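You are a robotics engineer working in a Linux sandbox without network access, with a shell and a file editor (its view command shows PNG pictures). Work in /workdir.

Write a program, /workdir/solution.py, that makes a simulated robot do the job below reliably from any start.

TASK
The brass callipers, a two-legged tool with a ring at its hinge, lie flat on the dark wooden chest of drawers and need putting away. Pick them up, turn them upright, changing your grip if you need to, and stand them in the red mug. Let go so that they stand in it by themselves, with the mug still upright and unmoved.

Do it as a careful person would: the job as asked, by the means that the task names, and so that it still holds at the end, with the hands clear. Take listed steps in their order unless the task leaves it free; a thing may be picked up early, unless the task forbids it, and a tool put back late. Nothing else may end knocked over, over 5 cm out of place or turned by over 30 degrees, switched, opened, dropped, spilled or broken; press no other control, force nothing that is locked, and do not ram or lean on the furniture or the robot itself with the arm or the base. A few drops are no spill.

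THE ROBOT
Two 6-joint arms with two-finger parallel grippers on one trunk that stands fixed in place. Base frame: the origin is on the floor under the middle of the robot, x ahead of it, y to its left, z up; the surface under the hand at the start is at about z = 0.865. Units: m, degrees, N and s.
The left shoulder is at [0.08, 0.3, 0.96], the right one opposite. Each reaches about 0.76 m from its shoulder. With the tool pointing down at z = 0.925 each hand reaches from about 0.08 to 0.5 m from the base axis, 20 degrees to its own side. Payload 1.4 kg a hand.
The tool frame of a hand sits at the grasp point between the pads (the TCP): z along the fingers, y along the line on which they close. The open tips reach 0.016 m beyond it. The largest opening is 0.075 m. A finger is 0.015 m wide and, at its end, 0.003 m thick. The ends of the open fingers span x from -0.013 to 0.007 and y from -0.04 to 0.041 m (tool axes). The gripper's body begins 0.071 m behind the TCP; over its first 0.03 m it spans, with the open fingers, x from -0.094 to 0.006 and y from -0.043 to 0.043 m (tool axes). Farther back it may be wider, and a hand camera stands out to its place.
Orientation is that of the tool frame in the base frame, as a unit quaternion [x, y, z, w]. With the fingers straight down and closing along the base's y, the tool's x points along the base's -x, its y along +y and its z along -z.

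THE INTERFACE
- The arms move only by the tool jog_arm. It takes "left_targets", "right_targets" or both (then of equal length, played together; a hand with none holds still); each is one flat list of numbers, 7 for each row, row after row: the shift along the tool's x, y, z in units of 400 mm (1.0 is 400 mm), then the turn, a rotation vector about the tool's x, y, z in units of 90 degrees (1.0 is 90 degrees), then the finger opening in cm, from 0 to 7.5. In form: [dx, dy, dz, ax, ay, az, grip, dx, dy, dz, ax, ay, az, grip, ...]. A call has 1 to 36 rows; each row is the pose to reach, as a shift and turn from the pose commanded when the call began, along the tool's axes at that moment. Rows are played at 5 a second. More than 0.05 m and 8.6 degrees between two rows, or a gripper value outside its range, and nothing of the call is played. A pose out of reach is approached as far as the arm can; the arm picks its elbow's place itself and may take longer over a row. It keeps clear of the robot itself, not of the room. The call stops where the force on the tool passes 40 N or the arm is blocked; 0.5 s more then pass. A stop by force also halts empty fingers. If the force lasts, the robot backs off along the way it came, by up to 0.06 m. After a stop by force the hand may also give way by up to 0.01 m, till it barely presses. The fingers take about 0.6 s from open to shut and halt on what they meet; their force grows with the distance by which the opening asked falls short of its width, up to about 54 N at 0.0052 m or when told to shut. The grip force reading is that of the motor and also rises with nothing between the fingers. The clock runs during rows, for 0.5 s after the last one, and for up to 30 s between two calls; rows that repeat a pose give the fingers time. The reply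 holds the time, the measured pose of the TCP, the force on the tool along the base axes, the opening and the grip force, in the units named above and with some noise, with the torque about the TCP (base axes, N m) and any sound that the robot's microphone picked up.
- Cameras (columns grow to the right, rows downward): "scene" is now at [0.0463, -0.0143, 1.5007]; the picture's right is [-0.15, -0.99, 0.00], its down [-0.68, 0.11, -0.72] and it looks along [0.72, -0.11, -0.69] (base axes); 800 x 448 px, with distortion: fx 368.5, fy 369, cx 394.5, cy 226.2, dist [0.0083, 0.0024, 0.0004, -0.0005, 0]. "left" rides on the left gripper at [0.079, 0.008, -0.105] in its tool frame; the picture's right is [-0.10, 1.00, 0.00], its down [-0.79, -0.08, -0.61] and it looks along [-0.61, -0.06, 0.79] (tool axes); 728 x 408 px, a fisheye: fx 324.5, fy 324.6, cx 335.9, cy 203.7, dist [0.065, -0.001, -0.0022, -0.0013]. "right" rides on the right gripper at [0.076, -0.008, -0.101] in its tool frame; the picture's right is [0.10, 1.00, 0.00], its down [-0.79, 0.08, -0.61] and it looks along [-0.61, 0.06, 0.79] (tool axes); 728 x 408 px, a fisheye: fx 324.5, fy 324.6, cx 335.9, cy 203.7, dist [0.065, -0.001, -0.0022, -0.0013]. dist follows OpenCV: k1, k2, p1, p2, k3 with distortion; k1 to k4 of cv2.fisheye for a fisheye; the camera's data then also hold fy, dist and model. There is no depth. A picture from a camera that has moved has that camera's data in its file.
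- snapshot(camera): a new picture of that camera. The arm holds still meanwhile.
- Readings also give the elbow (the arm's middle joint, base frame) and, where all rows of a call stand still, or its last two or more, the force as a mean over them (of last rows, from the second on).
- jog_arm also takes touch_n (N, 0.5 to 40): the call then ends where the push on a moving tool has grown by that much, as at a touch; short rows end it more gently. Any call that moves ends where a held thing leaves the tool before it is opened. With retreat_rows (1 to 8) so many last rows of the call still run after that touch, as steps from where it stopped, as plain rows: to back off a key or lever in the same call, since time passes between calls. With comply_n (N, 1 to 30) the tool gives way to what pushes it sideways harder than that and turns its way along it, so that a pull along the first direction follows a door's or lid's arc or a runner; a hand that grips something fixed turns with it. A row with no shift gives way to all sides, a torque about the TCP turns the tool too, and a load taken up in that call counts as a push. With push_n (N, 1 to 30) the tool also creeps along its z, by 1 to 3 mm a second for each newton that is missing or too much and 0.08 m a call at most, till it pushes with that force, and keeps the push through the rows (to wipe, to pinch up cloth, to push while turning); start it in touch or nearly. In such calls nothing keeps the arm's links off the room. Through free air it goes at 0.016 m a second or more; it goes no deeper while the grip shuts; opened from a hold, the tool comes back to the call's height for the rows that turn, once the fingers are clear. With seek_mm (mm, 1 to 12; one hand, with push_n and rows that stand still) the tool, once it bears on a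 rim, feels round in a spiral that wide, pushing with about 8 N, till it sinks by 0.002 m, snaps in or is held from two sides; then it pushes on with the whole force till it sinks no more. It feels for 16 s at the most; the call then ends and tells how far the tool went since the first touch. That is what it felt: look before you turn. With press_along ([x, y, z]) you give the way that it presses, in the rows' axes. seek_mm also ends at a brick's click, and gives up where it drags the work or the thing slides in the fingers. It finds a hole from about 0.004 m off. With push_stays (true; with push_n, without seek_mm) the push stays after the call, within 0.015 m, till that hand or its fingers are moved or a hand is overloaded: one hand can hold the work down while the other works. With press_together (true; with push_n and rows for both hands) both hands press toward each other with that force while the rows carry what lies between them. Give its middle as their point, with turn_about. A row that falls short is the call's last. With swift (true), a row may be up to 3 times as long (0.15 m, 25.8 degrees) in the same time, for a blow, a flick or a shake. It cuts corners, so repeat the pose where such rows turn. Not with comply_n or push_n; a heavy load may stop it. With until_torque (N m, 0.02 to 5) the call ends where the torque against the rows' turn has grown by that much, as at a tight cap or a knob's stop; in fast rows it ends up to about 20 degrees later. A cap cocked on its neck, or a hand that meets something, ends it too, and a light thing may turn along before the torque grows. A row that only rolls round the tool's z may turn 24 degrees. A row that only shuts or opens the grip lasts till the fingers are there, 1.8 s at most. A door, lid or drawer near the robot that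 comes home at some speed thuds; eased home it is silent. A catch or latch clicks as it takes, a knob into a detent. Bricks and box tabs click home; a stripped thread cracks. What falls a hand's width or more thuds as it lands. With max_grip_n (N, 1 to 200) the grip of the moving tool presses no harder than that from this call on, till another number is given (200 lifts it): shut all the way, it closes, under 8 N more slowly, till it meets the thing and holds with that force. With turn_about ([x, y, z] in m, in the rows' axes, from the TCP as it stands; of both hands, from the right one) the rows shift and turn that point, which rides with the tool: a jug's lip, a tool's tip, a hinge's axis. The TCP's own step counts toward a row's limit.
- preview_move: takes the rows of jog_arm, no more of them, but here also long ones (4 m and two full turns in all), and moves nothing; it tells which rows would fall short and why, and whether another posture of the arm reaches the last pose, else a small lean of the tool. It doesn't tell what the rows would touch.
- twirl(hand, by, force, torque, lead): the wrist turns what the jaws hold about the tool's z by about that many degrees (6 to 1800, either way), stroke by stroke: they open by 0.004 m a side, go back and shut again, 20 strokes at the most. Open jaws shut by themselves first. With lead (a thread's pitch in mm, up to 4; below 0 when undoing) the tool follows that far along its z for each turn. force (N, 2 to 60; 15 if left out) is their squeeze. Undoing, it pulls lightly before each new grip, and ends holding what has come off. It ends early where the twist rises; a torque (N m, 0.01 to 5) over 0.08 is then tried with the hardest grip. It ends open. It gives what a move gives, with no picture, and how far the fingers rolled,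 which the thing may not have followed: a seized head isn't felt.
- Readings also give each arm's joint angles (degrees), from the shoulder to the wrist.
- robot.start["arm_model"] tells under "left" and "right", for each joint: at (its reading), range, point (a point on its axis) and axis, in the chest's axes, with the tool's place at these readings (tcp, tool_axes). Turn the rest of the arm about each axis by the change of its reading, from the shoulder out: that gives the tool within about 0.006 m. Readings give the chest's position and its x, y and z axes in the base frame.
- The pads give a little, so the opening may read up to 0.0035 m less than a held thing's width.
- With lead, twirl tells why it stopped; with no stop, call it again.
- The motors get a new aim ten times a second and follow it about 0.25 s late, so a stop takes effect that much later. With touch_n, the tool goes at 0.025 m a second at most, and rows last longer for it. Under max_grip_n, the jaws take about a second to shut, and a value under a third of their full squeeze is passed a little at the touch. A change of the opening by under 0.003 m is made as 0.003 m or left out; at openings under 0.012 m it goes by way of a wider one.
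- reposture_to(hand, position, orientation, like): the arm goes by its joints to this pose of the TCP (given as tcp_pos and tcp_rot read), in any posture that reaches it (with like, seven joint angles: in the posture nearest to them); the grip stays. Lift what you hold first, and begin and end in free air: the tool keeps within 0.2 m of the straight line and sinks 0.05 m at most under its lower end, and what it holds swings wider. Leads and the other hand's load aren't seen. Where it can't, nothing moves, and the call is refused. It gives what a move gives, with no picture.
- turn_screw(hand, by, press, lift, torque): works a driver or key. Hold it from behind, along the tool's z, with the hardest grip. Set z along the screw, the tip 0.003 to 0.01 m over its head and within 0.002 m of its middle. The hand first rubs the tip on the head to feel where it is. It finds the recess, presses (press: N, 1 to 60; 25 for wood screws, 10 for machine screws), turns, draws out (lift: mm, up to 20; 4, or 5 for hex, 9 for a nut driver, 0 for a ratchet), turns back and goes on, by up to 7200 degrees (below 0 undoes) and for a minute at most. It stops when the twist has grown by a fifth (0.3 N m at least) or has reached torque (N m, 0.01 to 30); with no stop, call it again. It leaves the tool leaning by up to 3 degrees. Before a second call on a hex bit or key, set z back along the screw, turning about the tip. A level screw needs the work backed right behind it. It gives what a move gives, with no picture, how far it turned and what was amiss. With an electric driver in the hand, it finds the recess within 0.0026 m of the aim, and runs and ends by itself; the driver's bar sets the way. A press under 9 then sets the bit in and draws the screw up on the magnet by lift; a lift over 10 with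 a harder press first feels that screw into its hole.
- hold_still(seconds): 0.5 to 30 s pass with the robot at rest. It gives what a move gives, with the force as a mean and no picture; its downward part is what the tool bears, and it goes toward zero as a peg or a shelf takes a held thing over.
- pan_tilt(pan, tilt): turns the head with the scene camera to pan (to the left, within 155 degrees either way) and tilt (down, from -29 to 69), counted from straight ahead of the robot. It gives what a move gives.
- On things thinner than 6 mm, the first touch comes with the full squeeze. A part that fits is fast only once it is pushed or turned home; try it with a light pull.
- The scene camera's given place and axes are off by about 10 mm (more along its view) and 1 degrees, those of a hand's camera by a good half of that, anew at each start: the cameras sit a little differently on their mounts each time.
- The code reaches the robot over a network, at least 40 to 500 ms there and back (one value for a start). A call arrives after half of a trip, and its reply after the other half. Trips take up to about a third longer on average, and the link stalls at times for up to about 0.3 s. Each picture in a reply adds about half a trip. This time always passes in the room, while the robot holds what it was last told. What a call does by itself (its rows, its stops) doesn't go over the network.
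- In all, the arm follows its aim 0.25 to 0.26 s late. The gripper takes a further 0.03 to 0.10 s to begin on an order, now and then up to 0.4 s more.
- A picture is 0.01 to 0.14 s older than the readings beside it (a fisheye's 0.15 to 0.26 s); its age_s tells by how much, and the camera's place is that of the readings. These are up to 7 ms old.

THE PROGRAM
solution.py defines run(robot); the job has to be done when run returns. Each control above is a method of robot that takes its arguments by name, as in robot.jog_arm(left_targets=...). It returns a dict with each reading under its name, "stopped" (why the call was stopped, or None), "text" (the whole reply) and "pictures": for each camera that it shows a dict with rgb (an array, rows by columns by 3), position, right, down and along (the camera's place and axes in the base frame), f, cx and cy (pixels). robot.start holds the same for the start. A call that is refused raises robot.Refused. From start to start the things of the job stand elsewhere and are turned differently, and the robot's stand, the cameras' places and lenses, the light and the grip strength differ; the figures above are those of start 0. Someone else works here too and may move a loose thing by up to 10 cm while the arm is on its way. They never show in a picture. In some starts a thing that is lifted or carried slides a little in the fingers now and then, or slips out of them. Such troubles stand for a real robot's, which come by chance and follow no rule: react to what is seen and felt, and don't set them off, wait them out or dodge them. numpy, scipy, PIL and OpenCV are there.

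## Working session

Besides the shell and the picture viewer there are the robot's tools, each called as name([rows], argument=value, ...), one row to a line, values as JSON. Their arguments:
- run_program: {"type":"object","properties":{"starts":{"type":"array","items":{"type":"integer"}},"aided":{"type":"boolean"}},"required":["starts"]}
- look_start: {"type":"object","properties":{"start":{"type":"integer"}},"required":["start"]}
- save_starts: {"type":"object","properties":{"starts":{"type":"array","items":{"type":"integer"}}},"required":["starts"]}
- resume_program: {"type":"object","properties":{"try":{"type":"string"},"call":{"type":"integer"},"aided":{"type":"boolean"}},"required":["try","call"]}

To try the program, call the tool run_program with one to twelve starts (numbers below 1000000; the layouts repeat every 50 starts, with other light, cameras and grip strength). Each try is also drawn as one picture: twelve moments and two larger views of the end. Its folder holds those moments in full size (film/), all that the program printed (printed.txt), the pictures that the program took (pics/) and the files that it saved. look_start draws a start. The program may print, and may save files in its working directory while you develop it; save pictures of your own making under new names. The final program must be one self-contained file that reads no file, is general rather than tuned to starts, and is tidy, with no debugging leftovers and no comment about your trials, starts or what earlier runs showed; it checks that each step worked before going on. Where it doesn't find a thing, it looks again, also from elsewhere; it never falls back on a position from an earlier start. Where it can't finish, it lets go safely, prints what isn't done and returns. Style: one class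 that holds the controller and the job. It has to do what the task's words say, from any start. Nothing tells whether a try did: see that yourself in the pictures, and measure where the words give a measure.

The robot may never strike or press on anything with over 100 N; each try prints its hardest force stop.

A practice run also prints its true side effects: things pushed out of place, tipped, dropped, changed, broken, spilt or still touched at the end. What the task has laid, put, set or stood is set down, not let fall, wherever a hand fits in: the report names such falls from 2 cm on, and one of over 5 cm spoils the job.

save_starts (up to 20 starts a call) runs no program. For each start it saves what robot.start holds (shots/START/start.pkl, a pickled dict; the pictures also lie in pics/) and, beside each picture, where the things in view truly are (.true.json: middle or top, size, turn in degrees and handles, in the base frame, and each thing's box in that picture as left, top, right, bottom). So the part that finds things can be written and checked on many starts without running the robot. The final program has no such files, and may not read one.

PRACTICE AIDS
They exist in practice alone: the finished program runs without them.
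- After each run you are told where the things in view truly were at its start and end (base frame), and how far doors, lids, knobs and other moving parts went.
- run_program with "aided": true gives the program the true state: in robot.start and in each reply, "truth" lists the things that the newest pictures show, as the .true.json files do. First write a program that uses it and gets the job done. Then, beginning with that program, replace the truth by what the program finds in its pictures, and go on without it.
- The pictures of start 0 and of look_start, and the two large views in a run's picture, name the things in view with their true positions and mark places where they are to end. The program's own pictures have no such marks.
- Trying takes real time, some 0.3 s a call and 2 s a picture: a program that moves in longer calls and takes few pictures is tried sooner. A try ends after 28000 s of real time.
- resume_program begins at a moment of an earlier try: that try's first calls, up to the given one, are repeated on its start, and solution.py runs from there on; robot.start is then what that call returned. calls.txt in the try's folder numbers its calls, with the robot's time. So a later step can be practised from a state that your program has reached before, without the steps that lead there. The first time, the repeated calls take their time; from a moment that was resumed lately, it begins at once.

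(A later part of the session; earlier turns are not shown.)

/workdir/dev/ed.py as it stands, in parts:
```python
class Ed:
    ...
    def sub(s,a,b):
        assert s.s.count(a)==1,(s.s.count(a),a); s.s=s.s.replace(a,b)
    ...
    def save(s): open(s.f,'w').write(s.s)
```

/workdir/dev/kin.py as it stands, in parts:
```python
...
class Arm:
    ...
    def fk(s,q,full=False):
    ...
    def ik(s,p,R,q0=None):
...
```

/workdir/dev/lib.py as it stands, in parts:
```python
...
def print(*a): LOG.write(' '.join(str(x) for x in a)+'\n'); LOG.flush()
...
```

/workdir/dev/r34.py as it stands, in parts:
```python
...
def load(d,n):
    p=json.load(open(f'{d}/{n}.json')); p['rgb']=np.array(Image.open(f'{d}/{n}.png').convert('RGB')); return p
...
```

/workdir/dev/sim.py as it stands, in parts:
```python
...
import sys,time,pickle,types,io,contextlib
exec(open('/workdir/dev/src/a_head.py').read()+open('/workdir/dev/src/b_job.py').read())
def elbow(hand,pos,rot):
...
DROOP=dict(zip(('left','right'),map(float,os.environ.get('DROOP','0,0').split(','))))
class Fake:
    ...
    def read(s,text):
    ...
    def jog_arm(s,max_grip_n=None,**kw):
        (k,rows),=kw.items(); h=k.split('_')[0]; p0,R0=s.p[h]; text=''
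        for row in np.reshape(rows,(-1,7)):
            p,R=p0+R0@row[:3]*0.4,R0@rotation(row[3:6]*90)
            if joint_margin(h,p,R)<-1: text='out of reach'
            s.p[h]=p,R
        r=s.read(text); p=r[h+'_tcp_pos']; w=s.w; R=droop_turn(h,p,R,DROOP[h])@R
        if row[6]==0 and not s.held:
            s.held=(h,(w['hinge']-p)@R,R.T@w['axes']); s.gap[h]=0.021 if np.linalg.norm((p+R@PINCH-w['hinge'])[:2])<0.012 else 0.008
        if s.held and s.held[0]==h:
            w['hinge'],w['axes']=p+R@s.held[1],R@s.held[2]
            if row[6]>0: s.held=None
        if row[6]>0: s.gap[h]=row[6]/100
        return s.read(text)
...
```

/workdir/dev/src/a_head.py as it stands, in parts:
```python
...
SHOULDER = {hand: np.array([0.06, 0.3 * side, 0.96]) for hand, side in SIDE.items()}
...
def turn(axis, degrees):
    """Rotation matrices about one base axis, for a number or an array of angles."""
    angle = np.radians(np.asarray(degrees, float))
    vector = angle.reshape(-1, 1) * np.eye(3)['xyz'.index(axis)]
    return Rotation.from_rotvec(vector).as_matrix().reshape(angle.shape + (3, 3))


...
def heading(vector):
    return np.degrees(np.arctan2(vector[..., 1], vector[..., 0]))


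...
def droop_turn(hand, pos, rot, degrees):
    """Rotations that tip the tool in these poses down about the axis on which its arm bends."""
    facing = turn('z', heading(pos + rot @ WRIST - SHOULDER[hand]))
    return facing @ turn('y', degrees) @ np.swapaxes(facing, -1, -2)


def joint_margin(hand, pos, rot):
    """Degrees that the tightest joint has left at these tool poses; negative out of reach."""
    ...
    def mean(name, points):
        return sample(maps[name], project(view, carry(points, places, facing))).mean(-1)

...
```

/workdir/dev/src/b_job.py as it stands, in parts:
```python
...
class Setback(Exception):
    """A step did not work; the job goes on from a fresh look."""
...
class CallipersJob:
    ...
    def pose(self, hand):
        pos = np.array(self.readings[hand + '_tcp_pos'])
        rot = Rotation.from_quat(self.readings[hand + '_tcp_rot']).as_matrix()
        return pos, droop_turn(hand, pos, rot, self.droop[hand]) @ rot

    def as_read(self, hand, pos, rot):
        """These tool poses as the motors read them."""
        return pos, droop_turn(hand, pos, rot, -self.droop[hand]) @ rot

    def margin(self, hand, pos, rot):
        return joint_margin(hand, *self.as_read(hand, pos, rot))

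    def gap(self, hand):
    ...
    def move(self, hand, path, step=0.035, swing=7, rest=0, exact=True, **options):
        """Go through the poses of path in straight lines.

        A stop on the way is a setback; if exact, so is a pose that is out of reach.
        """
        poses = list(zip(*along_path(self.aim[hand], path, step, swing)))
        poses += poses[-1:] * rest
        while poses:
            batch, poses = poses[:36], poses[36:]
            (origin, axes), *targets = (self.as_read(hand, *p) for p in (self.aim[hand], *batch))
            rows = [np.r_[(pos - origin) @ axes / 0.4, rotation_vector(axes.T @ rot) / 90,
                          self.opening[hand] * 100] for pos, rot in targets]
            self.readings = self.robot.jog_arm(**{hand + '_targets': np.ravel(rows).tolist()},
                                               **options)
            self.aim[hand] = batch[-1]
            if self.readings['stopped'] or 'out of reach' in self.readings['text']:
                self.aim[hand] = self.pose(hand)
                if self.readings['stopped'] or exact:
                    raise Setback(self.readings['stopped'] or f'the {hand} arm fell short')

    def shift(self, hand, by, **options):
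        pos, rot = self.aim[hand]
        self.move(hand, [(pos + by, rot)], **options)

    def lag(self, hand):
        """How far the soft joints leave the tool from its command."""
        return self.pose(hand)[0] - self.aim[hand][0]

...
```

resume_program(try="036_start34", call=137)

```text
start 34: the program ran to its end; ended at 253 s after 12 calls; force stops 0; side effects: none; picture: runs/037_start34/film.png
truly, at the start (base frame, m): brass map callipers middle [0.573, -0.07, 0.872], turned -90.0 degrees; red mug top [0.411, -0.003, 0.872], turned 95.0 degrees; magnifying glass middle [0.49, -0.27, 0.874], turned -90.0 degrees; wax tin middle [0.48, -0.47, 0.876], turned -90.0 degrees; plan chest paper drawer middle [0.528, -0.24, 0.754], slid to 0.0 (shut 0.0, open 0.344); book middle [0.602, 0.353, 0.9], turned -90.0 degrees; book middle [0.606, 0.382, 0.901], turned -90.0 degrees; book middle [0.612, 0.443, 0.911], turned -90.0 degrees; book middle [0.63, 0.413, 0.918], turned -90.0 degrees; polishing pad middle [0.63, -0.47, 0.88]; book middle [0.607, 0.497, 0.893], turned -90.0 degrees; book middle [0.635, 0.469, 0.914], turned -90.0 degrees; plan chest prints drawer middle [0.528, -0.24, 0.632], slid to 0.0 (shut 0.0, open 0.344); mug middle [0.409, 0.015, 0.912], turned 95.0 degrees; duster middle [0.48, -0.6, 0.88]; book middle [0.61, 0.523, 0.891], turned -90.0 degrees
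truly, at the end (base frame, m): brass map callipers middle [0.573, -0.109, 0.87], turned -91.0 degrees; red mug top [0.411, -0.003, 0.872], turned 95.0 degrees; magnifying glass middle [0.49, -0.27, 0.874], turned -90.0 degrees; wax tin middle [0.48, -0.47, 0.876], turned -90.0 degrees; plan chest paper drawer middle [0.528, -0.24, 0.754], slid to 0.0 (shut 0.0, open 0.344); mug middle [0.409, 0.015, 0.912], turned 95.0 degrees; polishing pad middle [0.63, -0.47, 0.88]; duster middle [0.48, -0.6, 0.88]; book middle [0.602, 0.353, 0.9], turned -90.0 degrees; book middle [0.606, 0.382, 0.901], turned -90.0 degrees; wax drawer middle [0.726, -0.35, 1.071], slid to -0.0 (shut 0.0, open 0.104); book middle [0.612, 0.443, 0.911], turned -90.0 degrees; thread drawer middle [0.726, -0.219, 1.071], slid to 0.0 (shut 0.0, open 0.104); book middle [0.63, 0.413, 0.918], turned -90.0 degrees; book middle [0.607, 0.497, 0.893], turned -90.0 degrees; screws drawer middle [0.726, -0.35, 1.162], slid to 0.0 (shut 0.0, open 0.104)
truly, parts that move: plan chest paper drawer slides from 0 (shut) to 344 (open) mm: 0 at the start, 0 to 0 on the way, 0 at the end; plan chest prints drawer slides from 0 (shut) to 344 (open) mm: 0 at the start, 0 to 0 on the way, 0 at the end; wax drawer slides from 0 (shut) to 104 (open) mm: -0 at the start, -0 to -0 on the way, -0 at the end; thread drawer slides from 0 (shut) to 104 (open) mm: 0 at the start, 0 to 0 on the way, 0 at the end; corners drawer slides from 0 (shut) to 104 (open) mm: -0 at the start, -0 to -0 on the way, -0 at the end; plan chest railways drawer slides from 0 (shut) to 344 (open) mm: 0 at the start, 0 to 0 on the way, 0 at the end; screws drawer slides from 0 (shut) to 104 (open) mm: 0 at the start, 0 to 0 on the way, 0 at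 the end
is now the measured one']
open 242.1 [0.5129, -0.0988, 1.0615] [0.045, 0.638, 0.053, 0.767] [34.8, 12.2, 0.0, 131.0, -66.0, 124.2, 0.7] [-0.2, -0.2, -0.4] 0.0462 [0.1221, -0.2571, 1.218]
    ["right joints allow a turn about the tool's z of: [110.0, -110.0]", 'stops so far: 2', 'stopped in row 3 (right hand): the arm was blocked; the commanded pose is now the measured one']
hold 243.7 [0.5129, -0.0988, 1.0615] [0.045, 0.638, 0.053, 0.767] [34.8, 12.2, 0.0, 131.0, -66.0, 124.2, 0.7] [-0.5, -0.4, 0.7] 0.0462 [0.1221, -0.2571, 1.218]
    ['stops so far: 2']
x+ 244.8 [0.515, -0.0975, 1.0537] [0.046, 0.636, 0.054, 0.768] [34.8, 14.1, 0.0, 131.2, -68.4, 124.2, 0.7] [0.1, 0.0, 1.9] 0.0462 [0.1291, -0.252, 1.216]
    ["right joints allow a turn about the tool's z of: [110.0, -110.0]", 'stops so far: 2']
x- 246.0 [0.5141, -0.0979, 1.0547] [0.043, 0.642, 0.05, 0.764] [34.8, 13.1, 0.0, 131.0, -66.3, 124.2, 0.7] [1.8, 1.9, -2.0] 0.0462 [0.126, -0.2539, 1.2169]
    ["right joints allow a turn about the tool's z of: [110.0, -110.0]", 'stops so far: 2']
z+ 247.2 [0.5227, -0.0992, 1.0668] [0.047, 0.634, 0.054, 0.77] [33.9, 13.2, 0.0, 128.8, -65.2, 123.4, 0.8] [-2.6, -0.9, -0.6] 0.0462 [0.1269, -0.255, 1.2171]
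    ["right joints allow a turn about the tool's z of: [110.0, -110.0]", 'stops so far: 2']
z- 248.4 [0.5159, -0.0993, 1.0548] [0.042, 0.643, 0.049, 0.763] [34.4, 13.1, 0.0, 130.8, -65.6, 124.0, 0.7] [3.1, 2.1, -1.7] 0.0462 [0.126, -0.2549, 1.2169]
    ["right joints allow a turn about the tool's z of: [110.0, -110.0]", 'stops so far: 2']
ry+ 249.6 [0.5122, -0.0993, 1.0522] [0.039, 0.691, 0.05, 0.721] [34.1, 8.2, 0.0, 128.4, -49.5, 123.3, 5.5] [-1.0, 0.0, -2.7] 0.0462 [0.108, -0.268, 1.221]
    ["right joints allow a turn about the tool's z of: [110.0, -120.0]", 'stops so far: 2']
ry- 250.8 [0.5144, -0.0997, 1.0705] [0.05, 0.631, 0.056, 0.772] [34.6, 11.6, 0.0, 130.3, -65.8, 124.2, 0.8] [0.3, -0.6, 2.6] 0.0462 [0.1201, -0.2578, 1.2191]
    ["right joints allow a turn about the tool's z of: [110.0, -110.0]", 'stops so far: 2']
every row is in reach
repost 252.4 [0.3496, -0.2996, 1.0448] [-0.001, 0.968, 0.001, 0.25] [0.0, -11.8, 0.0, 102.4, 60.4, 89.9, -0.1] [0.9, 2.0, -0.7] 0.0462 [0.026, -0.3, 1.2181]
    ['stops so far: 2']
still 253.2 [0.3543, -0.2998, 1.0452] [-0.001, 0.965, 0.0, 0.261] [0.0, -11.9, 0.0, 102.7, 59.0, 89.9, -0.1] [2.1, 1.4, 3.7] 0.0462 [0.026, -0.3, 1.2181]
    ["right joints allow a turn about the tool's z of: [120.0, -120.0]", 'stops so far: 2']
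```

```bash
cd /workdir; cp dev/final_v12.py solution.py; cat > dev/delta.py <<'E'
import sys; sys.path.insert(0,'/workdir/dev')
from kin import *
np.set_printoptions(suppress=True,linewidth=170,precision=1)
st,A=load(34); a=A['right']
def d_for(q0,theta):
    p,R=a.fk(np.array(q0,float)); ax=Rot.from_euler('z',q0[0],degrees=True).apply([0,1,0])
    q,e=a.ik(p,Rot.from_rotvec(ax*theta,degrees=True).as_matrix()@R,q0); return q-q0
Q={'start':a.at,'gauge':[42.3,-19.0,0,95.9,70.0,90.1,0.8],'station19':[26.0,47.5,0,48.2,66.9,91.9,26.1],'station77':[33.0,16.7,0,79.8,55.4,96.9,26.3],
'station89':[28.1,16.2,0,95.1,45.5,93.4,21.1],'leg54':[25.6,55.4,0,40.7,62.1,92.5,16.0],'hinge111':[23.2,39.4,0,70.3,47.8,90.2,19.2],'level':[34.8,12.2,0,131.0,-66.0,124.2,0.7]}
for name,q0 in (('start34',a.at),('start0',[0,8,0,118.3,53.5,90,0])):
    d=d_for(np.array(q0,float),10.5); print(name,'delta',d)
    for k,q in Q.items():
        q=np.array(q,float); p,R=a.fk(q); p2,R2=a.fk(q+d); T=Rot.from_euler('z',q[0],degrees=True).as_matrix()
        print('  %-10s'%k,(p2-p)@T*1000,Rot.from_matrix(R2@R.T).as_rotvec(degrees=True)@T)
E
python3 dev/delta.py; python3 dev/r34c.py; cat dev/r34.py | head -20
```

```text
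start34 delta [  0.   10.1   0.  -13.1  13.5   0.    0. ]
  start      [-0. -0. -0.] [-0.  10.5  0. ]
  gauge      [-3.6 -0.   9.5] [ 0.  10.5 -0. ]
  station19  [-18.4   0.  -26.3] [ 0.  10.5 -0. ]
  station77  [ -2.1   0.  -14.8] [ 0.  10.5 -0. ]
  station89  [  0.7   0.  -10.2] [ 0.  10.5 -0. ]
  leg54      [-23.5   0.  -32.7] [ 0.  10.5 -0. ]
  hinge111   [ -9.9   0.  -25.3] [ 0.  10.5 -0. ]
  level      [ 49.8  -0.  -42.9] [ 0.  10.5 -0. ]
start0 delta [ 0.   9.8  0.  -9.3 10.   0.   0. ]
  start      [ -5.2   0.  -13.7] [ 0.  10.5 -0. ]
  gauge      [ 1.9 -0.  -4.2] [ 0.  10.5 -0. ]
  station19  [-16.9   0.  -39.8] [ 0.  10.5 -0. ]
  station77  [ -1.4   0.  -29.1] [ 0.  10.5 -0. ]
  station89  [ -2.5   0.  -24.6] [ 0.  10.5 -0. ]
  leg54      [-21.9   0.  -46.2] [ 0.  10.5 -0. ]
  hinge111   [-12.3   0.  -39.2] [ 0.  10.5 -0. ]
  level      [ 38.8  -0.  -54.3] [ 0.  10.5 -0. ]
011_right tcp [ 0.414 -0.065  1.038] tilt 28 shift mm [  6. -26. -21.] turn base [-7.7 12.   1.6] turn tool [ 6.  12.1 -4.9] res [-0.  1. -0. -1.  2. -4. -1.  2.  3. -1. -3.  3.]
000_right tcp [ 0.399 -0.304  0.888] tilt 1 shift mm [ -2. -13.  -0.] turn base [2.3 9.4 3.2] turn tool [-2.4  9.4 -3.3] res [-4.  2.  0. -3.  3. -0.  1.  1.]
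029_left tcp [ 0.337 -0.065  1.046] tilt 46 shift mm [ 16.   2. -10.] turn base [ 2.2 -1.  -2.8] turn tool [ 0.5 -0.9  3.6] res [-1. -2. -0. -0.  1.  1.  1. -1. -0.  2.]
089_right tcp [ 0.504 -0.081  0.955] tilt 19 shift mm [-30. -25. -38.] turn base [-8.1 16.6 -3.3] turn tool [ 7.7 17.1  1.2] res [ 1.  0.  0. -1. -1.  1.]
041_right tcp [ 0.56  -0.043  0.982] tilt 33 shift mm [-53. -53. -99.] turn base [-13.9  24.3   0.4] turn tool [12.7 24.6 -4.3] res [ 1. -0.  0. -1. -1.  1.]
import json,sys,pickle,glob
from PIL import Image
exec(open('/workdir/solution.py').read())
def load(d,n):
    p=json.load(open(f'{d}/{n}.json')); p['rgb']=np.array(Image.open(f'{d}/{n}.png').convert('RGB')); return p
d='runs/034_start34/pics'
# camera-in-tool transform from start-0 style readings: use a kept run
K=pickle.load(open('runs/032_start400/keep.pkl','rb'))
CAM={}
for tag,s in K:
    if tag=='snap' and s['camera']!='scene' and s['camera'] not in CAM:
        h=s['camera']; v=view_of(s['picture']); R=Rotation.from_quat(s['state'][h+'_tcp_rot']).as_matrix(); p=np.array(s['state'][h+'_tcp_pos'])
        CAM[h]=((v['pos']-p)@R,R.T@v['rot'])
if __name__=='__main__':
  for n in ['011_right','017_right','023_right','029_left','034_left','041_right','048_right','089_right']:
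    h=n.split('_')[1]
    view=view_of(load(d,n)); wood=wood_colour(view); maps=colour_maps(view,wood)
    rot=view['rot']@CAM[h][1].T; pos=view['pos']-rot@CAM[h][0]
    off=finger_offset(view,maps['finger'],pos,rot,0.034)
    print(n,'tcp',pos.round(3),'tilt',np.degrees(np.arccos(-rot[2,2])).round(1),'wood',wood.round(),'off',None if off is None else (off@rot*1000).round(1))
```

```bash
cd /workdir; cat dev/ed.py; python3 - <<'E'
import sys; sys.path.insert(0,'dev')
from ed import Ed
e=Ed('dev/src/b_job.py')
e.sub("""        return joint_margin(hand, *self.as_read(hand, pos, rot))
""","""        return np.minimum(joint_margin(hand, pos, rot),
                          joint_margin(hand, *self.as_read(hand, pos, rot)))
""")
e.sub("""            self.aim[hand] = batch[-1]
            if self.readings['stopped'] or 'out of reach' in self.readings['text']:
                self.aim[hand] = self.pose(hand)
                if self.readings['stopped'] or exact:
                    raise Setback(self.readings['stopped'] or f'the {hand} arm fell short')
""","""            self.aim[hand] = batch[-1]
            stopped, short = self.readings['stopped'], 'out of reach' in self.readings['text']
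            arrived = np.linalg.norm(self.lag(hand)) < 0.008
            if stopped or short:
                self.aim[hand] = self.pose(hand)
            if stopped and not (arrived and 'blocked' in stopped):
                raise Setback(stopped)
            if short and exact:
                raise Setback(f'the {hand} arm fell short')
""")
e.save()
E
dev/build.sh; DROOP=0,12 python3 dev/sim.py real "[34,6,16,22,24,3]"
```

```text
class Ed:
    def __init__(s,f): s.f='/workdir/dev/src/'+f; s.s=open(s.f).read()
    def sub(s,a,b):
        assert s.s.count(a)==1,(s.s.count(a),a); s.s=s.s.replace(a,b)
    def block(s,start,end,new):
        i=s.s.index(start); j=s.s.index(end,i) if end else len(s.s); s.s=s.s[:i]+new+s.s[j:]
    def save(s): open(s.f,'w').write(s.s)
1514 solution.py
ok   34 c(0.57,-0.07) mug(0.41,-0.00,95) cal(0.61,-0.07,0)  | r [-75, -18] f0 t6 ->[0.55, -0.11] yaw 0 (0.7) | right lean 11 grip 10 posts (45, 42)/(90, 33)  9s
ok   6 c(0.57,-0.07) mug(0.44,0.08,-71) cal(0.61,-0.07,0)  | r [-75, -18] f0 t6 ->[0.55, -0.1] yaw 0 (0.7) | r [-90, -20] f0 t6 ->[0.55, -0.08] yaw 0 (1.3) | right lean 11 grip 10 posts (45, 42)/(90, 33)  17s
ok   16 c(0.57,-0.07) mug(0.46,0.03,108) cal(0.61,-0.07,0)  | r [-75, -18] f0 t6 ->[0.55, -0.1] yaw 0 (0.6) | right lean 11 grip 10 posts (45, 42)/(90, 33)  12sTraceback (most recent call last):
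  File "<stdin>", line 3, in <module>
  File "/workdir/dev/ed.py", line 2, in __init__
    def __init__(s,f): s.f='/workdir/dev/src/'+f; s.s=open(s.f).read()
                                                      ~~~~^^^^^
FileNotFoundError: [Errno 2] No such file or directory: '/workdir/dev/src/dev/src/b_job.py'
Traceback (most recent call last):
  File "/workdir/dev/sim.py", line 97, in <module>
    w=world(seed,mode); d='%d c(%.2f,%.2f) mug(%.2f,%.2f,%.0f) cal(%.2f,%.2f,%.0f)'%(seed,w['cx'],w['cy'],*w['mug'][:2],w['handle'],*w['hinge'][:2],heading(w['axes'][:,0]))
  File "/workdir/dev/sim.py", line 92, in world
    c,m=t['brass map callipers'],t['red mug']; cx,cy=c['centre'][:2]; hinge=np.array([cx+0.0345,cy,LYING_HEIGHT]); yaw=0.; mug=np.r_[m['top'][:2],TOP]; handle=m['yaw']
                                 ~^^^^^^^^^^^
KeyError: 'red mug'
```

```bash
cd /workdir; python3 - <<'E'
import sys; sys.path.insert(0,'dev')
from ed import Ed
e=Ed('b_job.py')
e.sub("""        return joint_margin(hand, *self.as_read(hand, pos, rot))
""","""        return np.minimum(joint_margin(hand, pos, rot),
                          joint_margin(hand, *self.as_read(hand, pos, rot)))
""")
e.sub("""            self.aim[hand] = batch[-1]
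            if self.readings['stopped'] or 'out of reach' in self.readings['text']:
                self.aim[hand] = self.pose(hand)
                if self.readings['stopped'] or exact:
                    raise Setback(self.readings['stopped'] or f'the {hand} arm fell short')
""","""            self.aim[hand] = batch[-1]
            stopped, short = self.readings['stopped'], 'out of reach' in self.readings['text']
            arrived = np.linalg.norm(self.lag(hand)) < 0.008
            if stopped or short:
                self.aim[hand] = self.pose(hand)
            if stopped and not (arrived and 'blocked' in stopped):
                raise Setback(stopped)
            if short and exact:
                raise Setback(f'the {hand} arm fell short')
""")
e.save()
s=open('dev/sim.py').read()
s=s.replace("if joint_margin(h,p,R)<-1:","if min(joint_margin(h,p,R),joint_margin(h,p,droop_turn(h,p,R,DROOP[h])@R))<-1:")
open('dev/sim.py','w').write(s)
E
dev/build.sh; DROOP=0,12 python3 dev/sim.py real "[34,6,16,24,3]"
```

```text
1519 solution.py
ok   34 c(0.57,-0.07) mug(0.41,-0.00,95) cal(0.61,-0.07,0)  | r [-90, -20] f0 t14 ->[0.51, -0.13] yaw 10 (1.4) | right lean 11 grip 10 posts (45, 42)/(90, 33)  10s
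ok   6 c(0.57,-0.07) mug(0.44,0.08,-71) cal(0.61,-0.07,0)  | r [-90, -20] f0 t14 ->[0.49, -0.1] yaw 0 (1.4) | r [-75, -18] f0 t18 ->[0.5, -0.11] yaw 0 (2.0) | right lean 11 grip 10 posts (45, 42)/(90, 33)  22s
ok   16 c(0.57,-0.07) mug(0.46,0.03,108) cal(0.61,-0.07,0)  | r [-90, -20] f0 t14 ->[0.5, -0.13] yaw 0 (1.4) | right lean 11 grip 10 posts (45, 42)/(90, 33)  8s
ok   24 c(0.57,-0.07) mug(0.49,0.06,6) cal(0.61,-0.07,0)  | r [-90, -20] f0 t14 ->[0.5, -0.12] yaw 0 (1.2) | r [-75, -18] f0 t18 ->[0.5, -0.11] yaw 0 (2.0) | right lean 11 grip 10 posts (40, 42)/(85, 33)  24s
ok   3 c(0.62,-0.12) mug(0.56,0.09,-103) cal(0.66,-0.12,0)  | r [-90, -20] f0 t10 ->[0.52, -0.16] yaw 0 (0.9) | r [-75, -18] f0 t22 ->[0.52, -0.18] yaw 0 (3.3) | right lean 11 grip 10 posts (40, 42)/(85, 42)  28s
```

run_program(starts=[84,134], aided=true)

```text
start 84: the program ran to its end; ended at 567 s after 401 calls; force stops 0; side effects: red mug tipped; red mug was pushed out of place; picture: runs/038_start84/film.png
truly, at the start (base frame, m): brass map callipers middle [0.573, -0.07, 0.872], turned -90.0 degrees; red mug top [0.411, -0.003, 0.872], turned 95.0 degrees; magnifying glass middle [0.49, -0.27, 0.874], turned -90.0 degrees; wax tin middle [0.48, -0.47, 0.876], turned -90.0 degrees; plan chest paper drawer middle [0.528, -0.24, 0.754], slid to 0.0 (shut 0.0, open 0.344); book middle [0.602, 0.353, 0.9], turned -90.0 degrees; book middle [0.606, 0.382, 0.901], turned -90.0 degrees; book middle [0.612, 0.443, 0.911], turned -90.0 degrees; book middle [0.63, 0.413, 0.918], turned -90.0 degrees; polishing pad middle [0.63, -0.47, 0.88]; book middle [0.607, 0.497, 0.893], turned -90.0 degrees; book middle [0.635, 0.469, 0.914], turned -90.0 degrees; mug middle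 [0.409, 0.015, 0.912], turned 95.0 degrees; plan chest prints drawer middle [0.528, -0.24, 0.632], slid to 0.0 (shut 0.0, open 0.344); duster middle [0.48, -0.6, 0.88]; book middle [0.61, 0.523, 0.891], turned -90.0 degrees
truly, at the end (base frame, m): brass map callipers middle [0.46, -0.136, 0.87], turned -76.0 degrees; red mug top [0.222, -0.291, 0.038], turned -142.0 degrees; magnifying glass middle [0.49, -0.27, 0.874], turned -90.0 degrees; wax tin middle [0.48, -0.47, 0.876], turned -90.0 degrees; duster middle [0.48, -0.6, 0.88]; book middle [0.602, 0.353, 0.9], turned -90.0 degrees; plan chest paper drawer middle [0.528, -0.24, 0.754], slid to 0.0 (shut 0.0, open 0.344); book middle [0.606, 0.382, 0.901], turned -90.0 degrees; book middle [0.612, 0.443, 0.911], turned -90.0 degrees; book middle [0.63, 0.413, 0.918], turned -90.0 degrees; book middle [0.607, 0.497, 0.893], turned -90.0 degrees; polishing pad middle [0.63, -0.47, 0.88]; book middle [0.61, 0.523, 0.891], turned -90.0 degrees; book middle [0.635, 0.469, 0.914], turned -90.0 degrees; book middle [0.613, 0.557, 0.901], turned -90.0 degrees; book middle [0.625, 0.541, 0.911], turned -90.0 degrees
truly, parts that move: plan chest paper drawer slides from 0 (shut) to 344 (open) mm: 0 at the start, 0 to 0 on the way, 0 at the end; plan chest prints drawer slides from 0 (shut) to 344 (open) mm: 0 at the start, 0 to 0 on the way, 0 at the end; wax drawer slides from 0 (shut) to 104 (open) mm: -0 at the start, -0 to -0 on the way, -0 at the end; thread drawer slides from 0 (shut) to 104 (open) mm: 0 at the start, 0 to 0 on the way, 0 at the end; corners drawer slides from 0 (shut) to 104 (open) mm: -0 at the start, -0 to -0 on the way, -0 at the end; chalk drawer slides from 0 (shut) to 104 (open) mm: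 -0 at the start, -0 to -0 on the way, -0 at the end; plan chest railways drawer slides from 0 (shut) to 344 (open) mm: 0 at the start, 0 to 0 on the way, 0 at the end; screws drawer slides from 0 (shut) to 104 (open) mm: 0 at the start, 0 to 0 on the way, 0 at the end
Setback: the callipers have been moved
Setback: the tips could not be brought over the mug
Setback: the mug or the callipers are not to be seen
Setback: the mug or the callipers are not to be seen
Setback: the mug or the callipers are not to be seen
Setback: the mug or the callipers are not to be seen
Setback: the mug or the callipers are not to be seen
Setback: the mug or the callipers are not to be seen
Setback: the mug or the callipers are not to be seen
Setback: the mug or the callipers are not to be seen
Setback: the mug or the callipers are not to be seen
Setback: the mug or the callipers are not to be seen
Setback: the mug or the callipers are not to be seen
Setback: the mug or the callipers are not to be seen
Setback: the mug or the callipers are not to be seen
Setback: the mug or the callipers are not to be seen
Setback: the mug or the callipers are not to be seen
Setback: the mug or the callipers are not to be seen
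Setback: the mug or the callipers are not to be seen
Setback: the mug or the callipers are not to be seen
Setback: the mug or the callipers are not to be seen
Setback: the mug or the callipers are not to be seen
Not done: the callipers were not seen standing in the mug.

start 134: the program ran to its end; ended at 438 s after 376 calls; force stops 0; side effects: red mug tipped; red mug was pushed out of place; picture: runs/038_start134/film.png
truly, at the start (base frame, m): brass map callipers middle [0.573, -0.07, 0.872], turned -90.0 degrees; red mug top [0.411, -0.003, 0.872], turned 95.0 degrees; magnifying glass middle [0.49, -0.27, 0.874], turned -90.0 degrees; wax tin middle [0.48, -0.47, 0.876], turned -90.0 degrees; plan chest paper drawer middle [0.528, -0.24, 0.754], slid to 0.0 (shut 0.0, open 0.344); book middle [0.602, 0.353, 0.9], turned -90.0 degrees; book middle [0.606, 0.382, 0.901], turned -90.0 degrees; book middle [0.612, 0.443, 0.911], turned -90.0 degrees; book middle [0.63, 0.413, 0.918], turned -90.0 degrees; polishing pad middle [0.63, -0.47, 0.88]; book middle [0.607, 0.497, 0.893], turned -90.0 degrees; book middle [0.635, 0.469, 0.914], turned -90.0 degrees; plan chest prints drawer middle [0.528, -0.24, 0.632], slid to 0.0 (shut 0.0, open 0.344); mug middle [0.409, 0.015, 0.912], turned 95.0 degrees; book middle [0.61, 0.523, 0.891], turned -90.0 degrees; duster middle [0.48, -0.6, 0.88]
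truly, at the end (base frame, m): brass map callipers middle [0.491, -0.129, 0.87], turned -72.0 degrees; red mug top [0.45, 0.02, 0.903], turned 132.0 degrees; magnifying glass middle [0.49, -0.27, 0.874], turned -90.0 degrees; wax tin middle [0.48, -0.47, 0.876], turned -90.0 degrees; duster middle [0.48, -0.6, 0.88]; book middle [0.602, 0.353, 0.9], turned -90.0 degrees; book middle [0.606, 0.382, 0.901], turned -90.0 degrees; plan chest paper drawer middle [0.528, -0.24, 0.754], slid to 0.0 (shut 0.0, open 0.344); book middle [0.612, 0.443, 0.911], turned -90.0 degrees; mug middle [0.468, 0.059, 0.896], turned 132.0 degrees; book middle [0.63, 0.413, 0.918], turned -90.0 degrees; book middle [0.607, 0.497, 0.893], turned -90.0 degrees; polishing pad middle [0.63, -0.47, 0.88]; book middle [0.61, 0.523, 0.891], turned -90.0 degrees; book middle [0.635, 0.469, 0.914], turned -90.0 degrees; book middle [0.613, 0.557, 0.901], turned -90.0 degrees
truly, parts that move: plan chest paper drawer slides from 0 (shut) to 344 (open) mm: 0 at the start, 0 to 0 on the way, 0 at the end; plan chest prints drawer slides from 0 (shut) to 344 (open) mm: 0 at the start, 0 to 0 on the way, 0 at the end; wax drawer slides from 0 (shut) to 104 (open) mm: -0 at the start, -0 to -0 on the way, -0 at the end; thread drawer slides from 0 (shut) to 104 (open) mm: 0 at the start, 0 to 0 on the way, 0 at the end; corners drawer slides from 0 (shut) to 104 (open) mm: -0 at the start, -0 to -0 on the way, -0 at the end; chalk drawer slides from 0 (shut) to 104 (open) mm: -0 at the start, -0 to -0 on the way, -0 at the end; plan chest railways drawer slides from 0 (shut) to 344 (open) mm: 0 at the start, 0 to 0 on the way, 0 at the end; screws drawer slides from 0 (shut) to 104 (open) mm: 0 at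 the start, 0 to 0 on the way, 0 at the end
Setback: stopped in row 5 (right hand): the held thing left the tool; the commanded pose is now the measured one
Setback: stopped in row 5 (right hand): the held thing left the tool; the commanded pose is now the measured one
Setback: the tips could not be brought over the mug
Setback: stopped in row 2 (right hand): the arm was blocked; the commanded pose is now the measured one
Setback: stopped in row 2 (right hand): the arm was blocked; the commanded pose is now the measured one
Setback: stopped in row 2 (right hand): the arm was blocked; the commanded pose is now the measured one
Setback: stopped in row 2 (right hand): the arm was blocked; the commanded pose is now the measured one
Setback: stopped in row 2 (right hand): the arm was blocked; the commanded pose is now the measured one
Setback: the mug or the callipers are not to be seen
Setback: the mug or the callipers are not to be seen
Setback: the mug or the callipers are not to be seen
Setback: the mug or the callipers are not to be seen
Setback: the mug or the callipers are not to be seen
Setback: the mug or the callipers are not to be seen
Setback: the mug or the callipers are not to be seen
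Setback: the mug or the callipers are not to be seen
Setback: the mug or the callipers are not to be seen
Setback: the mug or the callipers are not to be seen
Setback: the mug or the callipers are not to be seen
Setback: the mug or the callipers are not to be seen
Setback: the mug or the callipers are not to be seen
Setback: the mug or the callipers are not to be seen
Setback: the mug or the callipers are not to be seen
Not done: the callipers were not seen standing in the mug.
```

```bash
cd /workdir; cp dev/final_v12.py solution.py; for s in 84 134; do echo "=== $s"; grep -v '^mug\|^edge\|^standing' runs/038_start$s/log.txt | cut -c1-190 | awk '/not to be seen/{exit} {print}' | awk '/^gauged/{print} /^gripped/{f=1} f{print}' | head -75; done
```

```text
=== 84
gauged left 2.679 margin 19.036 [0.2688, 0.1169, 1.1001]
gauged right 12.235 margin 17.996 [0.2634, -0.1364, 1.1001]
gripped [0.5, -0.2, 0.4]mm [-0.2529, 0.3799, 0.5597] 0.471
#89 t163 r at 493 -109 1053.7 lag 0 -1 -1 r1.0 g20.6 
#90 snap right [0.529, -0.114, 0.966] y-64 t20 [0.411, -0.003]
gripped [1.5, -0.3, 1.2]mm [0.6, 11.0, 0.4] 0.412
#91 t166 r at 432 27 1139.2 lag 2 -5 -3 r1.3 g20.6 ['stops so far: 1', 'stopped in row 8 (right hand): the arm was blocked; the commanded pose is now the measured one']
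posts (((90, 33), (90, 42), (85, 33)), ((45, 42), (50, 42), (55, 33)))
#92 snap right [0.469, 0.021, 1.05] y-47 t19 [0.411, -0.003]
gripped [0.5, -0.0, 0.4]mm [0.0963, -0.5848, -0.3063] 0.413
#93 snap scene [0.469, 0.021, 1.05] y-47 t19 [0.411, -0.003]
held scene [1.0, 10.4, -20.4]mm [-1.9, 0.2, -0.1] 0.542
#94 t171 l at 303 141 1077.6 lag -3 2 -2 r1.0 g74.9 ['stops so far: 1']
#95 snap left [0.469, 0.021, 1.049] y-47 t20 [0.411, -0.003]
held left [-17.4, -11.5, -0.1]mm [-2.1, 3.1, -0.0] 0.039
#96 t173 l at 295 150 1053.0 lag -0 -2 -0 r0.5 g74.9 ['stops so far: 1']
#97 snap left [0.469, 0.021, 1.049] y-47 t20 [0.411, -0.003]
held left [-18.8, -13.6, -12.2]mm [-5.1, 7.1, -0.0] 0.072
#98 t175 l at 268 153 1100.3 lag -3 0 0 r0.3 g74.9 ['stops so far: 1']
#99 snap left [0.469, 0.021, 1.049] y-47 t20 [0.411, -0.003]
held left [-19.7, -17.0, 1.0]mm [-5.2, 6.1, 0.0] 0.104
#100 t177 l at 283 141 1056.3 lag -1 0 3 r0.7 g74.9 ['stops so far: 1']
#101 snap left [0.469, 0.021, 1.049] y-47 t20 [0.411, -0.003]
held left [-21.1, -16.8, -9.4]mm [-3.0, 3.6, -0.1] 0.071
#102 t180 l at 195 31 1068.3 lag -3 -0 1 r0.8 g74.9 ['stops so far: 1']
#103 snap left [0.469, 0.021, 1.049] y-47 t20 [0.411, -0.003]
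held left [4.7, 20.9, -28.5]mm [-0.6724, -0.1254, 0.1435] 0.336
#104 t182 l at 199 47 1069.2 lag -1 -2 2 r0.5 g74.9 ['stops so far: 1']
#105 snap left [0.469, 0.021, 1.049] y-47 t20 [0.411, -0.003]
held left [6.6, 22.9, -29.4]mm [-0.8578, 0.1344, -0.1937] 0.350
#106 t184 l at 222 63 1099.6 lag -1 0 -0 r0.4 g74.9 ['stops so far: 1']
#107 snap left [0.469, 0.021, 1.049] y-47 t20 [0.411, -0.003]
held left [8.2, 24.0, -30.2]mm [-0.9058, 0.6347, -0.1694] 0.354
#108 t186 l at 238 58 1053.5 lag -2 -2 0 r0.9 g74.9 ['stops so far: 1']
#109 snap left [0.469, 0.021, 1.049] y-47 t20 [0.411, -0.003]
held left [11.9, 26.2, -29.7]mm [-0.5368, -0.1978, 0.0423] 0.356
SETBACK the tips could not be brought over the mug
#110 t189 l at 247 361 989.9 lag -2 1 -0 r0.5 g74.9 ['stops so far: 1']
#111 t193 r at 490 -109 928.6 lag -3 1 3 r0.6 g20.3 ['heard: thud', 'stops so far: 1']
#112 t194 r at 495 -107 915.9 lag 2 2 10 r1.2 g20.3 ['stops so far: 1']
#113 t196 r at 495 -107 911.0 lag 2 2 10 r1.2 g20.3 ['stops so far: 1']
#114 t197 r at 496 -107 907.2 lag 3 2 10 r1.3 g20.3 ['stops so far: 1']
#115 t198 r at 495 -108 901.3 lag 2 2 8 r1.0 g20.3 ['stops so far: 1']
#116 t199 r at 495 -108 898.1 lag 2 2 9 r1.2 g20.3 ['stops so far: 1']
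#117 t200 r at 496 -108 897.2 lag 3 2 12 r1.2 g20.3 ['stops so far: 1']
#118 t201 r at 495 -108 897.5 lag 2 2 5 r1.2 g20.3 ['stops so far: 1']
#119 t202 r at 497 -107 899.2 lag 2 1 3 r1.0 g20.3 ['stops so far: 1']
#120 t204 r at 497 -107 900.3 lag 2 1 4 r0.9 g46.2 ['stops so far: 1']
#121 t205 r at 497 -108 922.8 lag 2 0 -3 r0.3 g46.2 ['stops so far: 1']
#122 t208 r at 253 -358 989.7 lag 3 1 -0 r0.9 g46.2 ['stops so far: 1']
#123 snap scene [0.46, -0.136, 0.87] y-76 t90 None
#124 t210 l at 247 440 991.0 lag -3 0 1 r0.4 g74.9 ['stops so far: 1']
#125 t212 r at 248 -436 985.8 lag -1 3 -4 r0.1 g46.2 ['stops so far: 1']
#126 pan_tilt {'pan': 20, 'tilt': 48}
#127 snap scene [0.46, -0.136, 0.87] y-76 t90 None
#128 pan_tilt {'pan': -25, 'tilt': 60}
#129 snap scene [0.46, -0.136, 0.87] y-76 t90 None
#130 t218 l at 247 499 991.1 lag -3 -1 1 r0.5 g74.9 ['stops so far: 1']
#131 t219 r at 250 -498 987.5 lag 1 1 -2 r0.3 g46.2 ['stops so far: 1']
#132 pan_tilt {'pan': 0, 'tilt': 42}
#133 snap scene [0.46, -0.136, 0.87] y-76 t90 None
=== 134
gauged left 2.536 margin 18.964 [0.2691, 0.1192, 1.1001]
gauged right 12.155 margin 18.197 [0.265, -0.1337, 1.1001]
gripped [1.1, 0.5, 0.8]mm [-1.2, 0.7, 1.7] 0.516
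#59 t87 r at 493 -115 1000.4 lag -5 -5 -55 r47.2 g0.0 ['stopped in row 5 (right hand): the held thing left the tool; the commanded pose is now the measured one']
SETBACK stopped in row 5 (right hand): the held thing left the tool; the commanded pose is now the measured one
#60 t88 r at 493 -115 1000.5 lag 0 0 0 r0.0 g0.0 
#61 t90 r at 493 -115 1000.4 lag 0 0 0 r0.0 g45.6 
#62 t91 r at 493 -115 1023.2 lag -0 -0 -7 r0.8 g45.6 
#63 t93 r at 252 -358 992.8 lag 3 1 3 r0.7 g45.6 
#64 snap scene [0.486, -0.131, 0.87] y-74 t90 [0.411, -0.003]
lying 0.630 [0.5298, -0.1043, 0.87] 15.204 0.994
#65 t98 r at 431 -132 942.7 lag 2 -1 2 r0.8 g45.6 
#66 snap scene [0.486, -0.131, 0.87] y-74 t90 [0.411, -0.003]
#67 snap right [0.486, -0.131, 0.87] y-74 t90 [0.411, -0.003]
inspect 0.840 [0.5265, -0.1038, 0.879] [0.8, 2.9, -1.5] 0.962
agree [-0.4, 0.5, 0.0]mm -1.449
#68 t100 r at 523 -101 912.1 lag -2 4 1 r0.7 g45.6 
#69 t101 r at 527 -105 914.9 lag -1 3 5 r0.7 g45.6 
#70 t102 r at 526 -105 911.2 lag -0 3 4 r0.6 g45.6 
#71 snap right [0.486, -0.131, 0.87] y-74 t90 [0.411, -0.003]
follow 0.800 [0.5289, -0.1014, 0.8841] [-0.7, 3.2, 0.6]mm [0.1823, -1.164, -0.1607] 0.511
#72 t103 r at 525 -104 911.6 lag 0 1 5 r0.6 g45.6 
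contact expected 0.895
#73 t104 r at 524 -103 902.3 lag -1 2 4 r0.4 g45.6 
#74 t105 r at 524 -104 901.6 lag -0 1 7 r0.4 g45.6 
#75 t106 r at 524 -104 901.5 lag -0 1 11 r0.6 g45.6 
#76 t107 r at 524 -104 902.1 lag -1 1 6 r0.6 g45.6 
#77 snap right [0.486, -0.131, 0.87] y-74 t90 [0.411, -0.003]
follow 0.810 [0.5219, -0.1022, 0.8904] [-7.0, -0.8, -1.1]mm [0.0414, -0.7479, 0.0195] 0.476
miss [6.0, 3.4, -0.3]mm
#78 t108 r at 525 -104 919.5 lag 1 1 3 r0.4 g45.6 
#79 t109 r at 518 -104 910.8 lag -0 -1 -7 r1.2 g45.6 
#80 t110 r at 518 -102 918.3 lag -0 1 -6 r0.9 g45.6 
#81 snap right [0.486, -0.131, 0.87] y-74 t90 [0.411, -0.003]
follow 0.800 [0.5238, -0.1027, 0.8904] [1.9, -0.5, -0.1]mm [-0.0226, 0.3122, -0.0004] 0.517
#82 t111 r at 518 -103 917.8 lag -3 2 -6 r0.9 g45.6 
contact expected 0.901
#83 t112 r at 520 -103 903.6 lag -1 2 -2 r0.5 g45.6 
#84 t114 r at 520 -103 903.3 lag -1 2 2 r0.4 g45.6 
#85 t114 r at 520 -103 903.0 lag -1 2 6 r0.4 g45.6 
#86 t116 r at 520 -103 902.6 lag -1 2 9 r0.3 g45.6 
#87 t116 r at 519 -103 902.9 lag -1 2 5 r0.3 g45.6 
#88 snap right [0.486, -0.131, 0.87] y-74 t90 [0.411, -0.003]
follow 0.830 [0.5212, -0.1043, 0.8914] [-2.5, -1.6, -1.0]mm [0.0992, -0.1131, -0.1009] 0.460
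miss [3.0, -1.8, 0.2]mm
#89 t118 r at 520 -103 902.8 lag -1 2 5 r0.4 g20.8 
#90 t120 r at 520 -105 938.3 lag -1 -0 -9 r1.2 g0.0 ['stopped in row 5 (right hand): the held thing left the tool; the commanded pose is now the measured one']
SETBACK stopped in row 5 (right hand): the held thing left the tool; the commanded pose is now the measured one
#91 t120 r at 520 -105 937.1 lag 0 0 -1 r0.2 g0.0 
#92 t122 r at 520 -105 937.1 lag 0 0 -1 r0.2 g46.2 
#93 t123 r at 520 -105 958.4 lag -0 0 -10 r1.4 g46.2 
#94 t126 r at 251 -359 987.8 lag 1 0 -2 r0.5 g46.2 
#95 snap scene [0.487, -0.131, 0.87] y-75 t90 [0.411, -0.003]
lying 0.650 [0.5297, -0.1037, 0.87] 14.930 0.980
#96 t131 r at 430 -131 940.1 lag 1 -1 -0 r0.9 g46.2 
#97 snap scene [0.487, -0.131, 0.87] y-75 t90 [0.411, -0.003]
#98 snap right [0.487, -0.131, 0.87] y-75 t90 [0.411, -0.003]
inspect 0.840 [0.5251, -0.1044, 0.8811] [-0.1, 2.3, -1.5] 0.976
agree [-2.4, 0.2, 0.0]mm -1.443
#99 t133 r at 521 -102 912.5 lag -2 2 -0 r0.8 g46.2 
#100 t134 r at 525 -104 915.7 lag -0 3 3 r0.7 g46.2 
#101 t135 r at 523 -105 910.0 lag -1 3 0 r0.4 g46.2 
#102 t136 r at 523 -106 910.2 lag -1 2 -2 r0.4 g46.2 
#103 snap right [0.487, -0.131, 0.87] y-75 t90 [0.411, -0.003]
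follow 0.790 [0.5281, -0.1021, 0.8859] [0.7, 2.1, 0.9]mm [0.2264, -1.0462, -0.2616] 0.488
#104 t137 r at 523 -105 911.4 lag -2 -0 -1 r0.4 g46.2 
contact expected 0.896
#105 t138 r at 524 -104 903.4 lag -1 1 3 r0.4 g46.2 
#106 t139 r at 525 -103 902.2 lag 1 1 6 r0.7 g46.2 
#107 t140 r at 526 -103 901.9 lag 1 1 10 r0.7 g46.2 
#108 t141 r at 525 -104 902.0 lag 1 1 5 r0.8 g46.2 
#109 snap right [0.487, -0.131, 0.87] y-75 t90 [0.411, -0.003]
follow 0.810 [0.5237, -0.1019, 0.8902] [-4.5, 0.2, -1.3]mm [-0.0325, -0.3735, 0.0654] 0.470
miss [5.9, 2.5, -0.2]mm
#110 t142 r at 522 -104 911.6 lag -2 0 -5 r0.5 g46.2 
```

View /workdir/runs/038_start84/film.png

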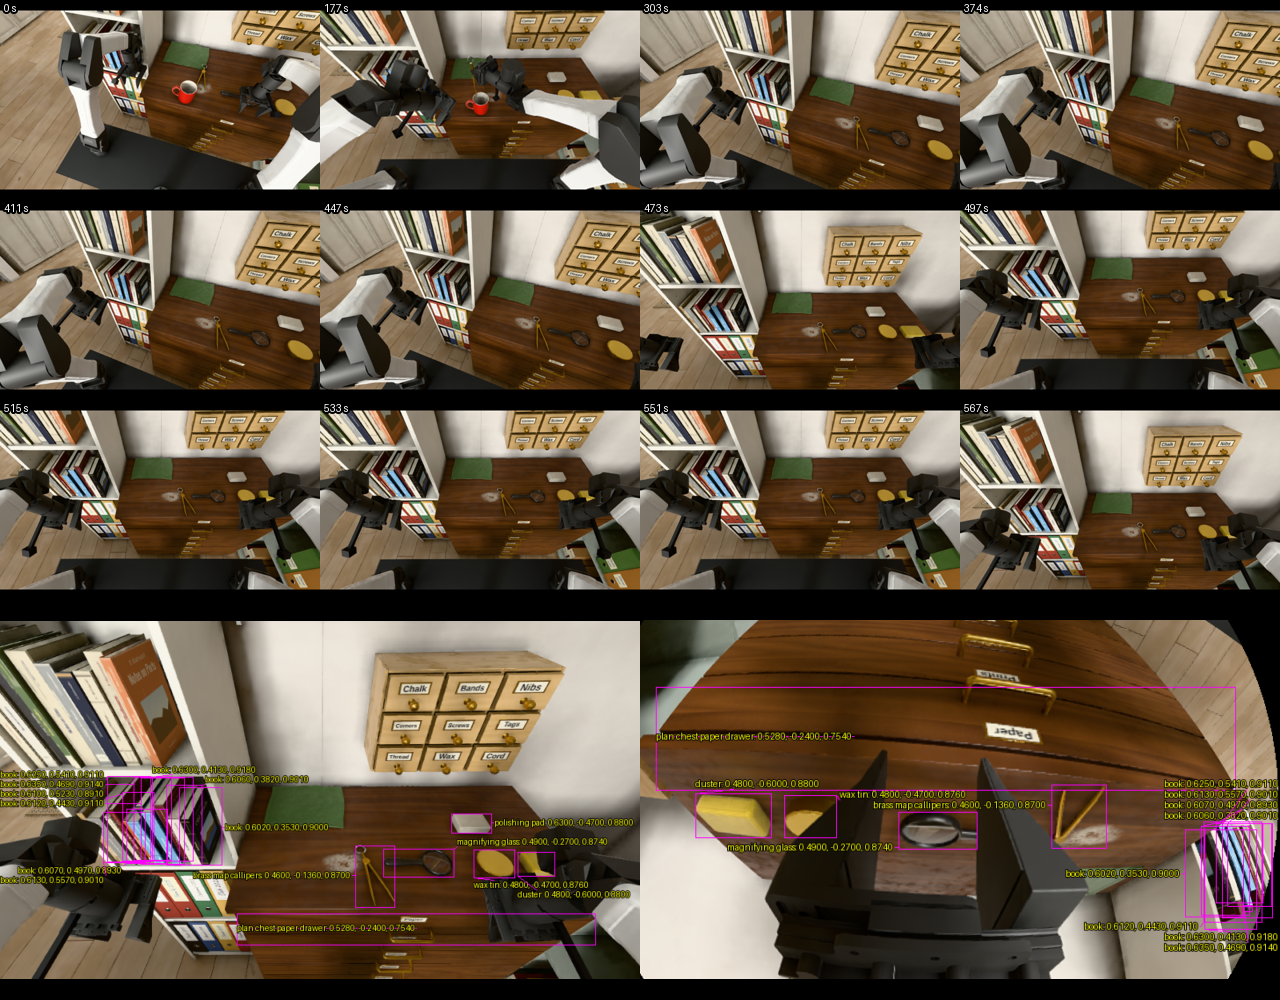

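```bash
cd /workdir; ls shots | wc -l; ls /tmp/armerr.pkl; cat > dev/lvl.py <<'E'
import glob,pickle,re,os
exec(open('/workdir/dev/src/a_head.py').read())
np.set_printoptions(suppress=True,linewidth=170,precision=1)
S,A=pickle.load(open('/tmp/armerr.pkl','rb')); ok=(A[:,6:]>0.3).sum(1)>=2
E={}
for s,a,o in zip(S,A,ok):
    if o: E.setdefault(s%50,[]).append(a[:6])
def vec(t):
    m=re.match(r'\[(.*?)\](mm)?',t); v=np.array(eval(m.group(1))); return v/1000 if m.group(2) else v
rows=[]
for d in sorted(glob.glob('runs/0[123]*')):
    n=int(d[5:8]); s=int(d.split('start')[1])
    if n<20 or n>34 or not os.path.exists(d+'/log.txt'): continue
    L=open(d+'/log.txt').read().split('\n'); pos=None; floor=None; hand=None; touch=None
    for i,l in enumerate(L):
        m=re.match(r'#\d+ t\d+ ([lr]) at (\S+) (\S+) (\S+) lag.* g(\S+)',l)
        if m and 15<float(m.group(5))<27:
            hand=m.group(1); pos=np.array([float(m.group(k)) for k in (2,3,4)])
            if touch is None: touch=pos[2]
        if l.startswith('aim') and 'error' in l:
            e=vec(l.split('error ')[1]); h=heading(pos/1000-SHOULDER['right' if hand=='r' else 'left'])
            if s%50 in E and hand=='r': rows.append(np.r_[s%50,s,np.mean(E[s%50],0)[3:6],(e@turn('z',h))*1000,touch])
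            break
R=np.array(rows); R=R[np.argsort(R[:,3])]
print('layout start | turn xyz | error fwd lat z | touch z'); print(R)
X=np.c_[R[:,2:5],np.ones(len(R))]
for k,nm in zip(range(5,9),('fwd','lat','z','touch')):
    c=np.linalg.lstsq(X,R[:,k],rcond=None)[0]; print(nm,c,'std',R[:,k].std().round(1),'->',(R[:,k]-X@c).std().round(1))
E
[ -f /tmp/armerr.pkl ] || python3 dev/armerr.py >/dev/null; python3 dev/lvl.py
```

```text
150
/tmp/armerr.pklTraceback (most recent call last):
  File "/workdir/dev/lvl.py", line 24, in <module>
    R=np.array(rows); R=R[np.argsort(R[:,3])]
                                     ~^^^^^
IndexError: too many indices for array: array is 1-dimensional, but 2 were indexed
```

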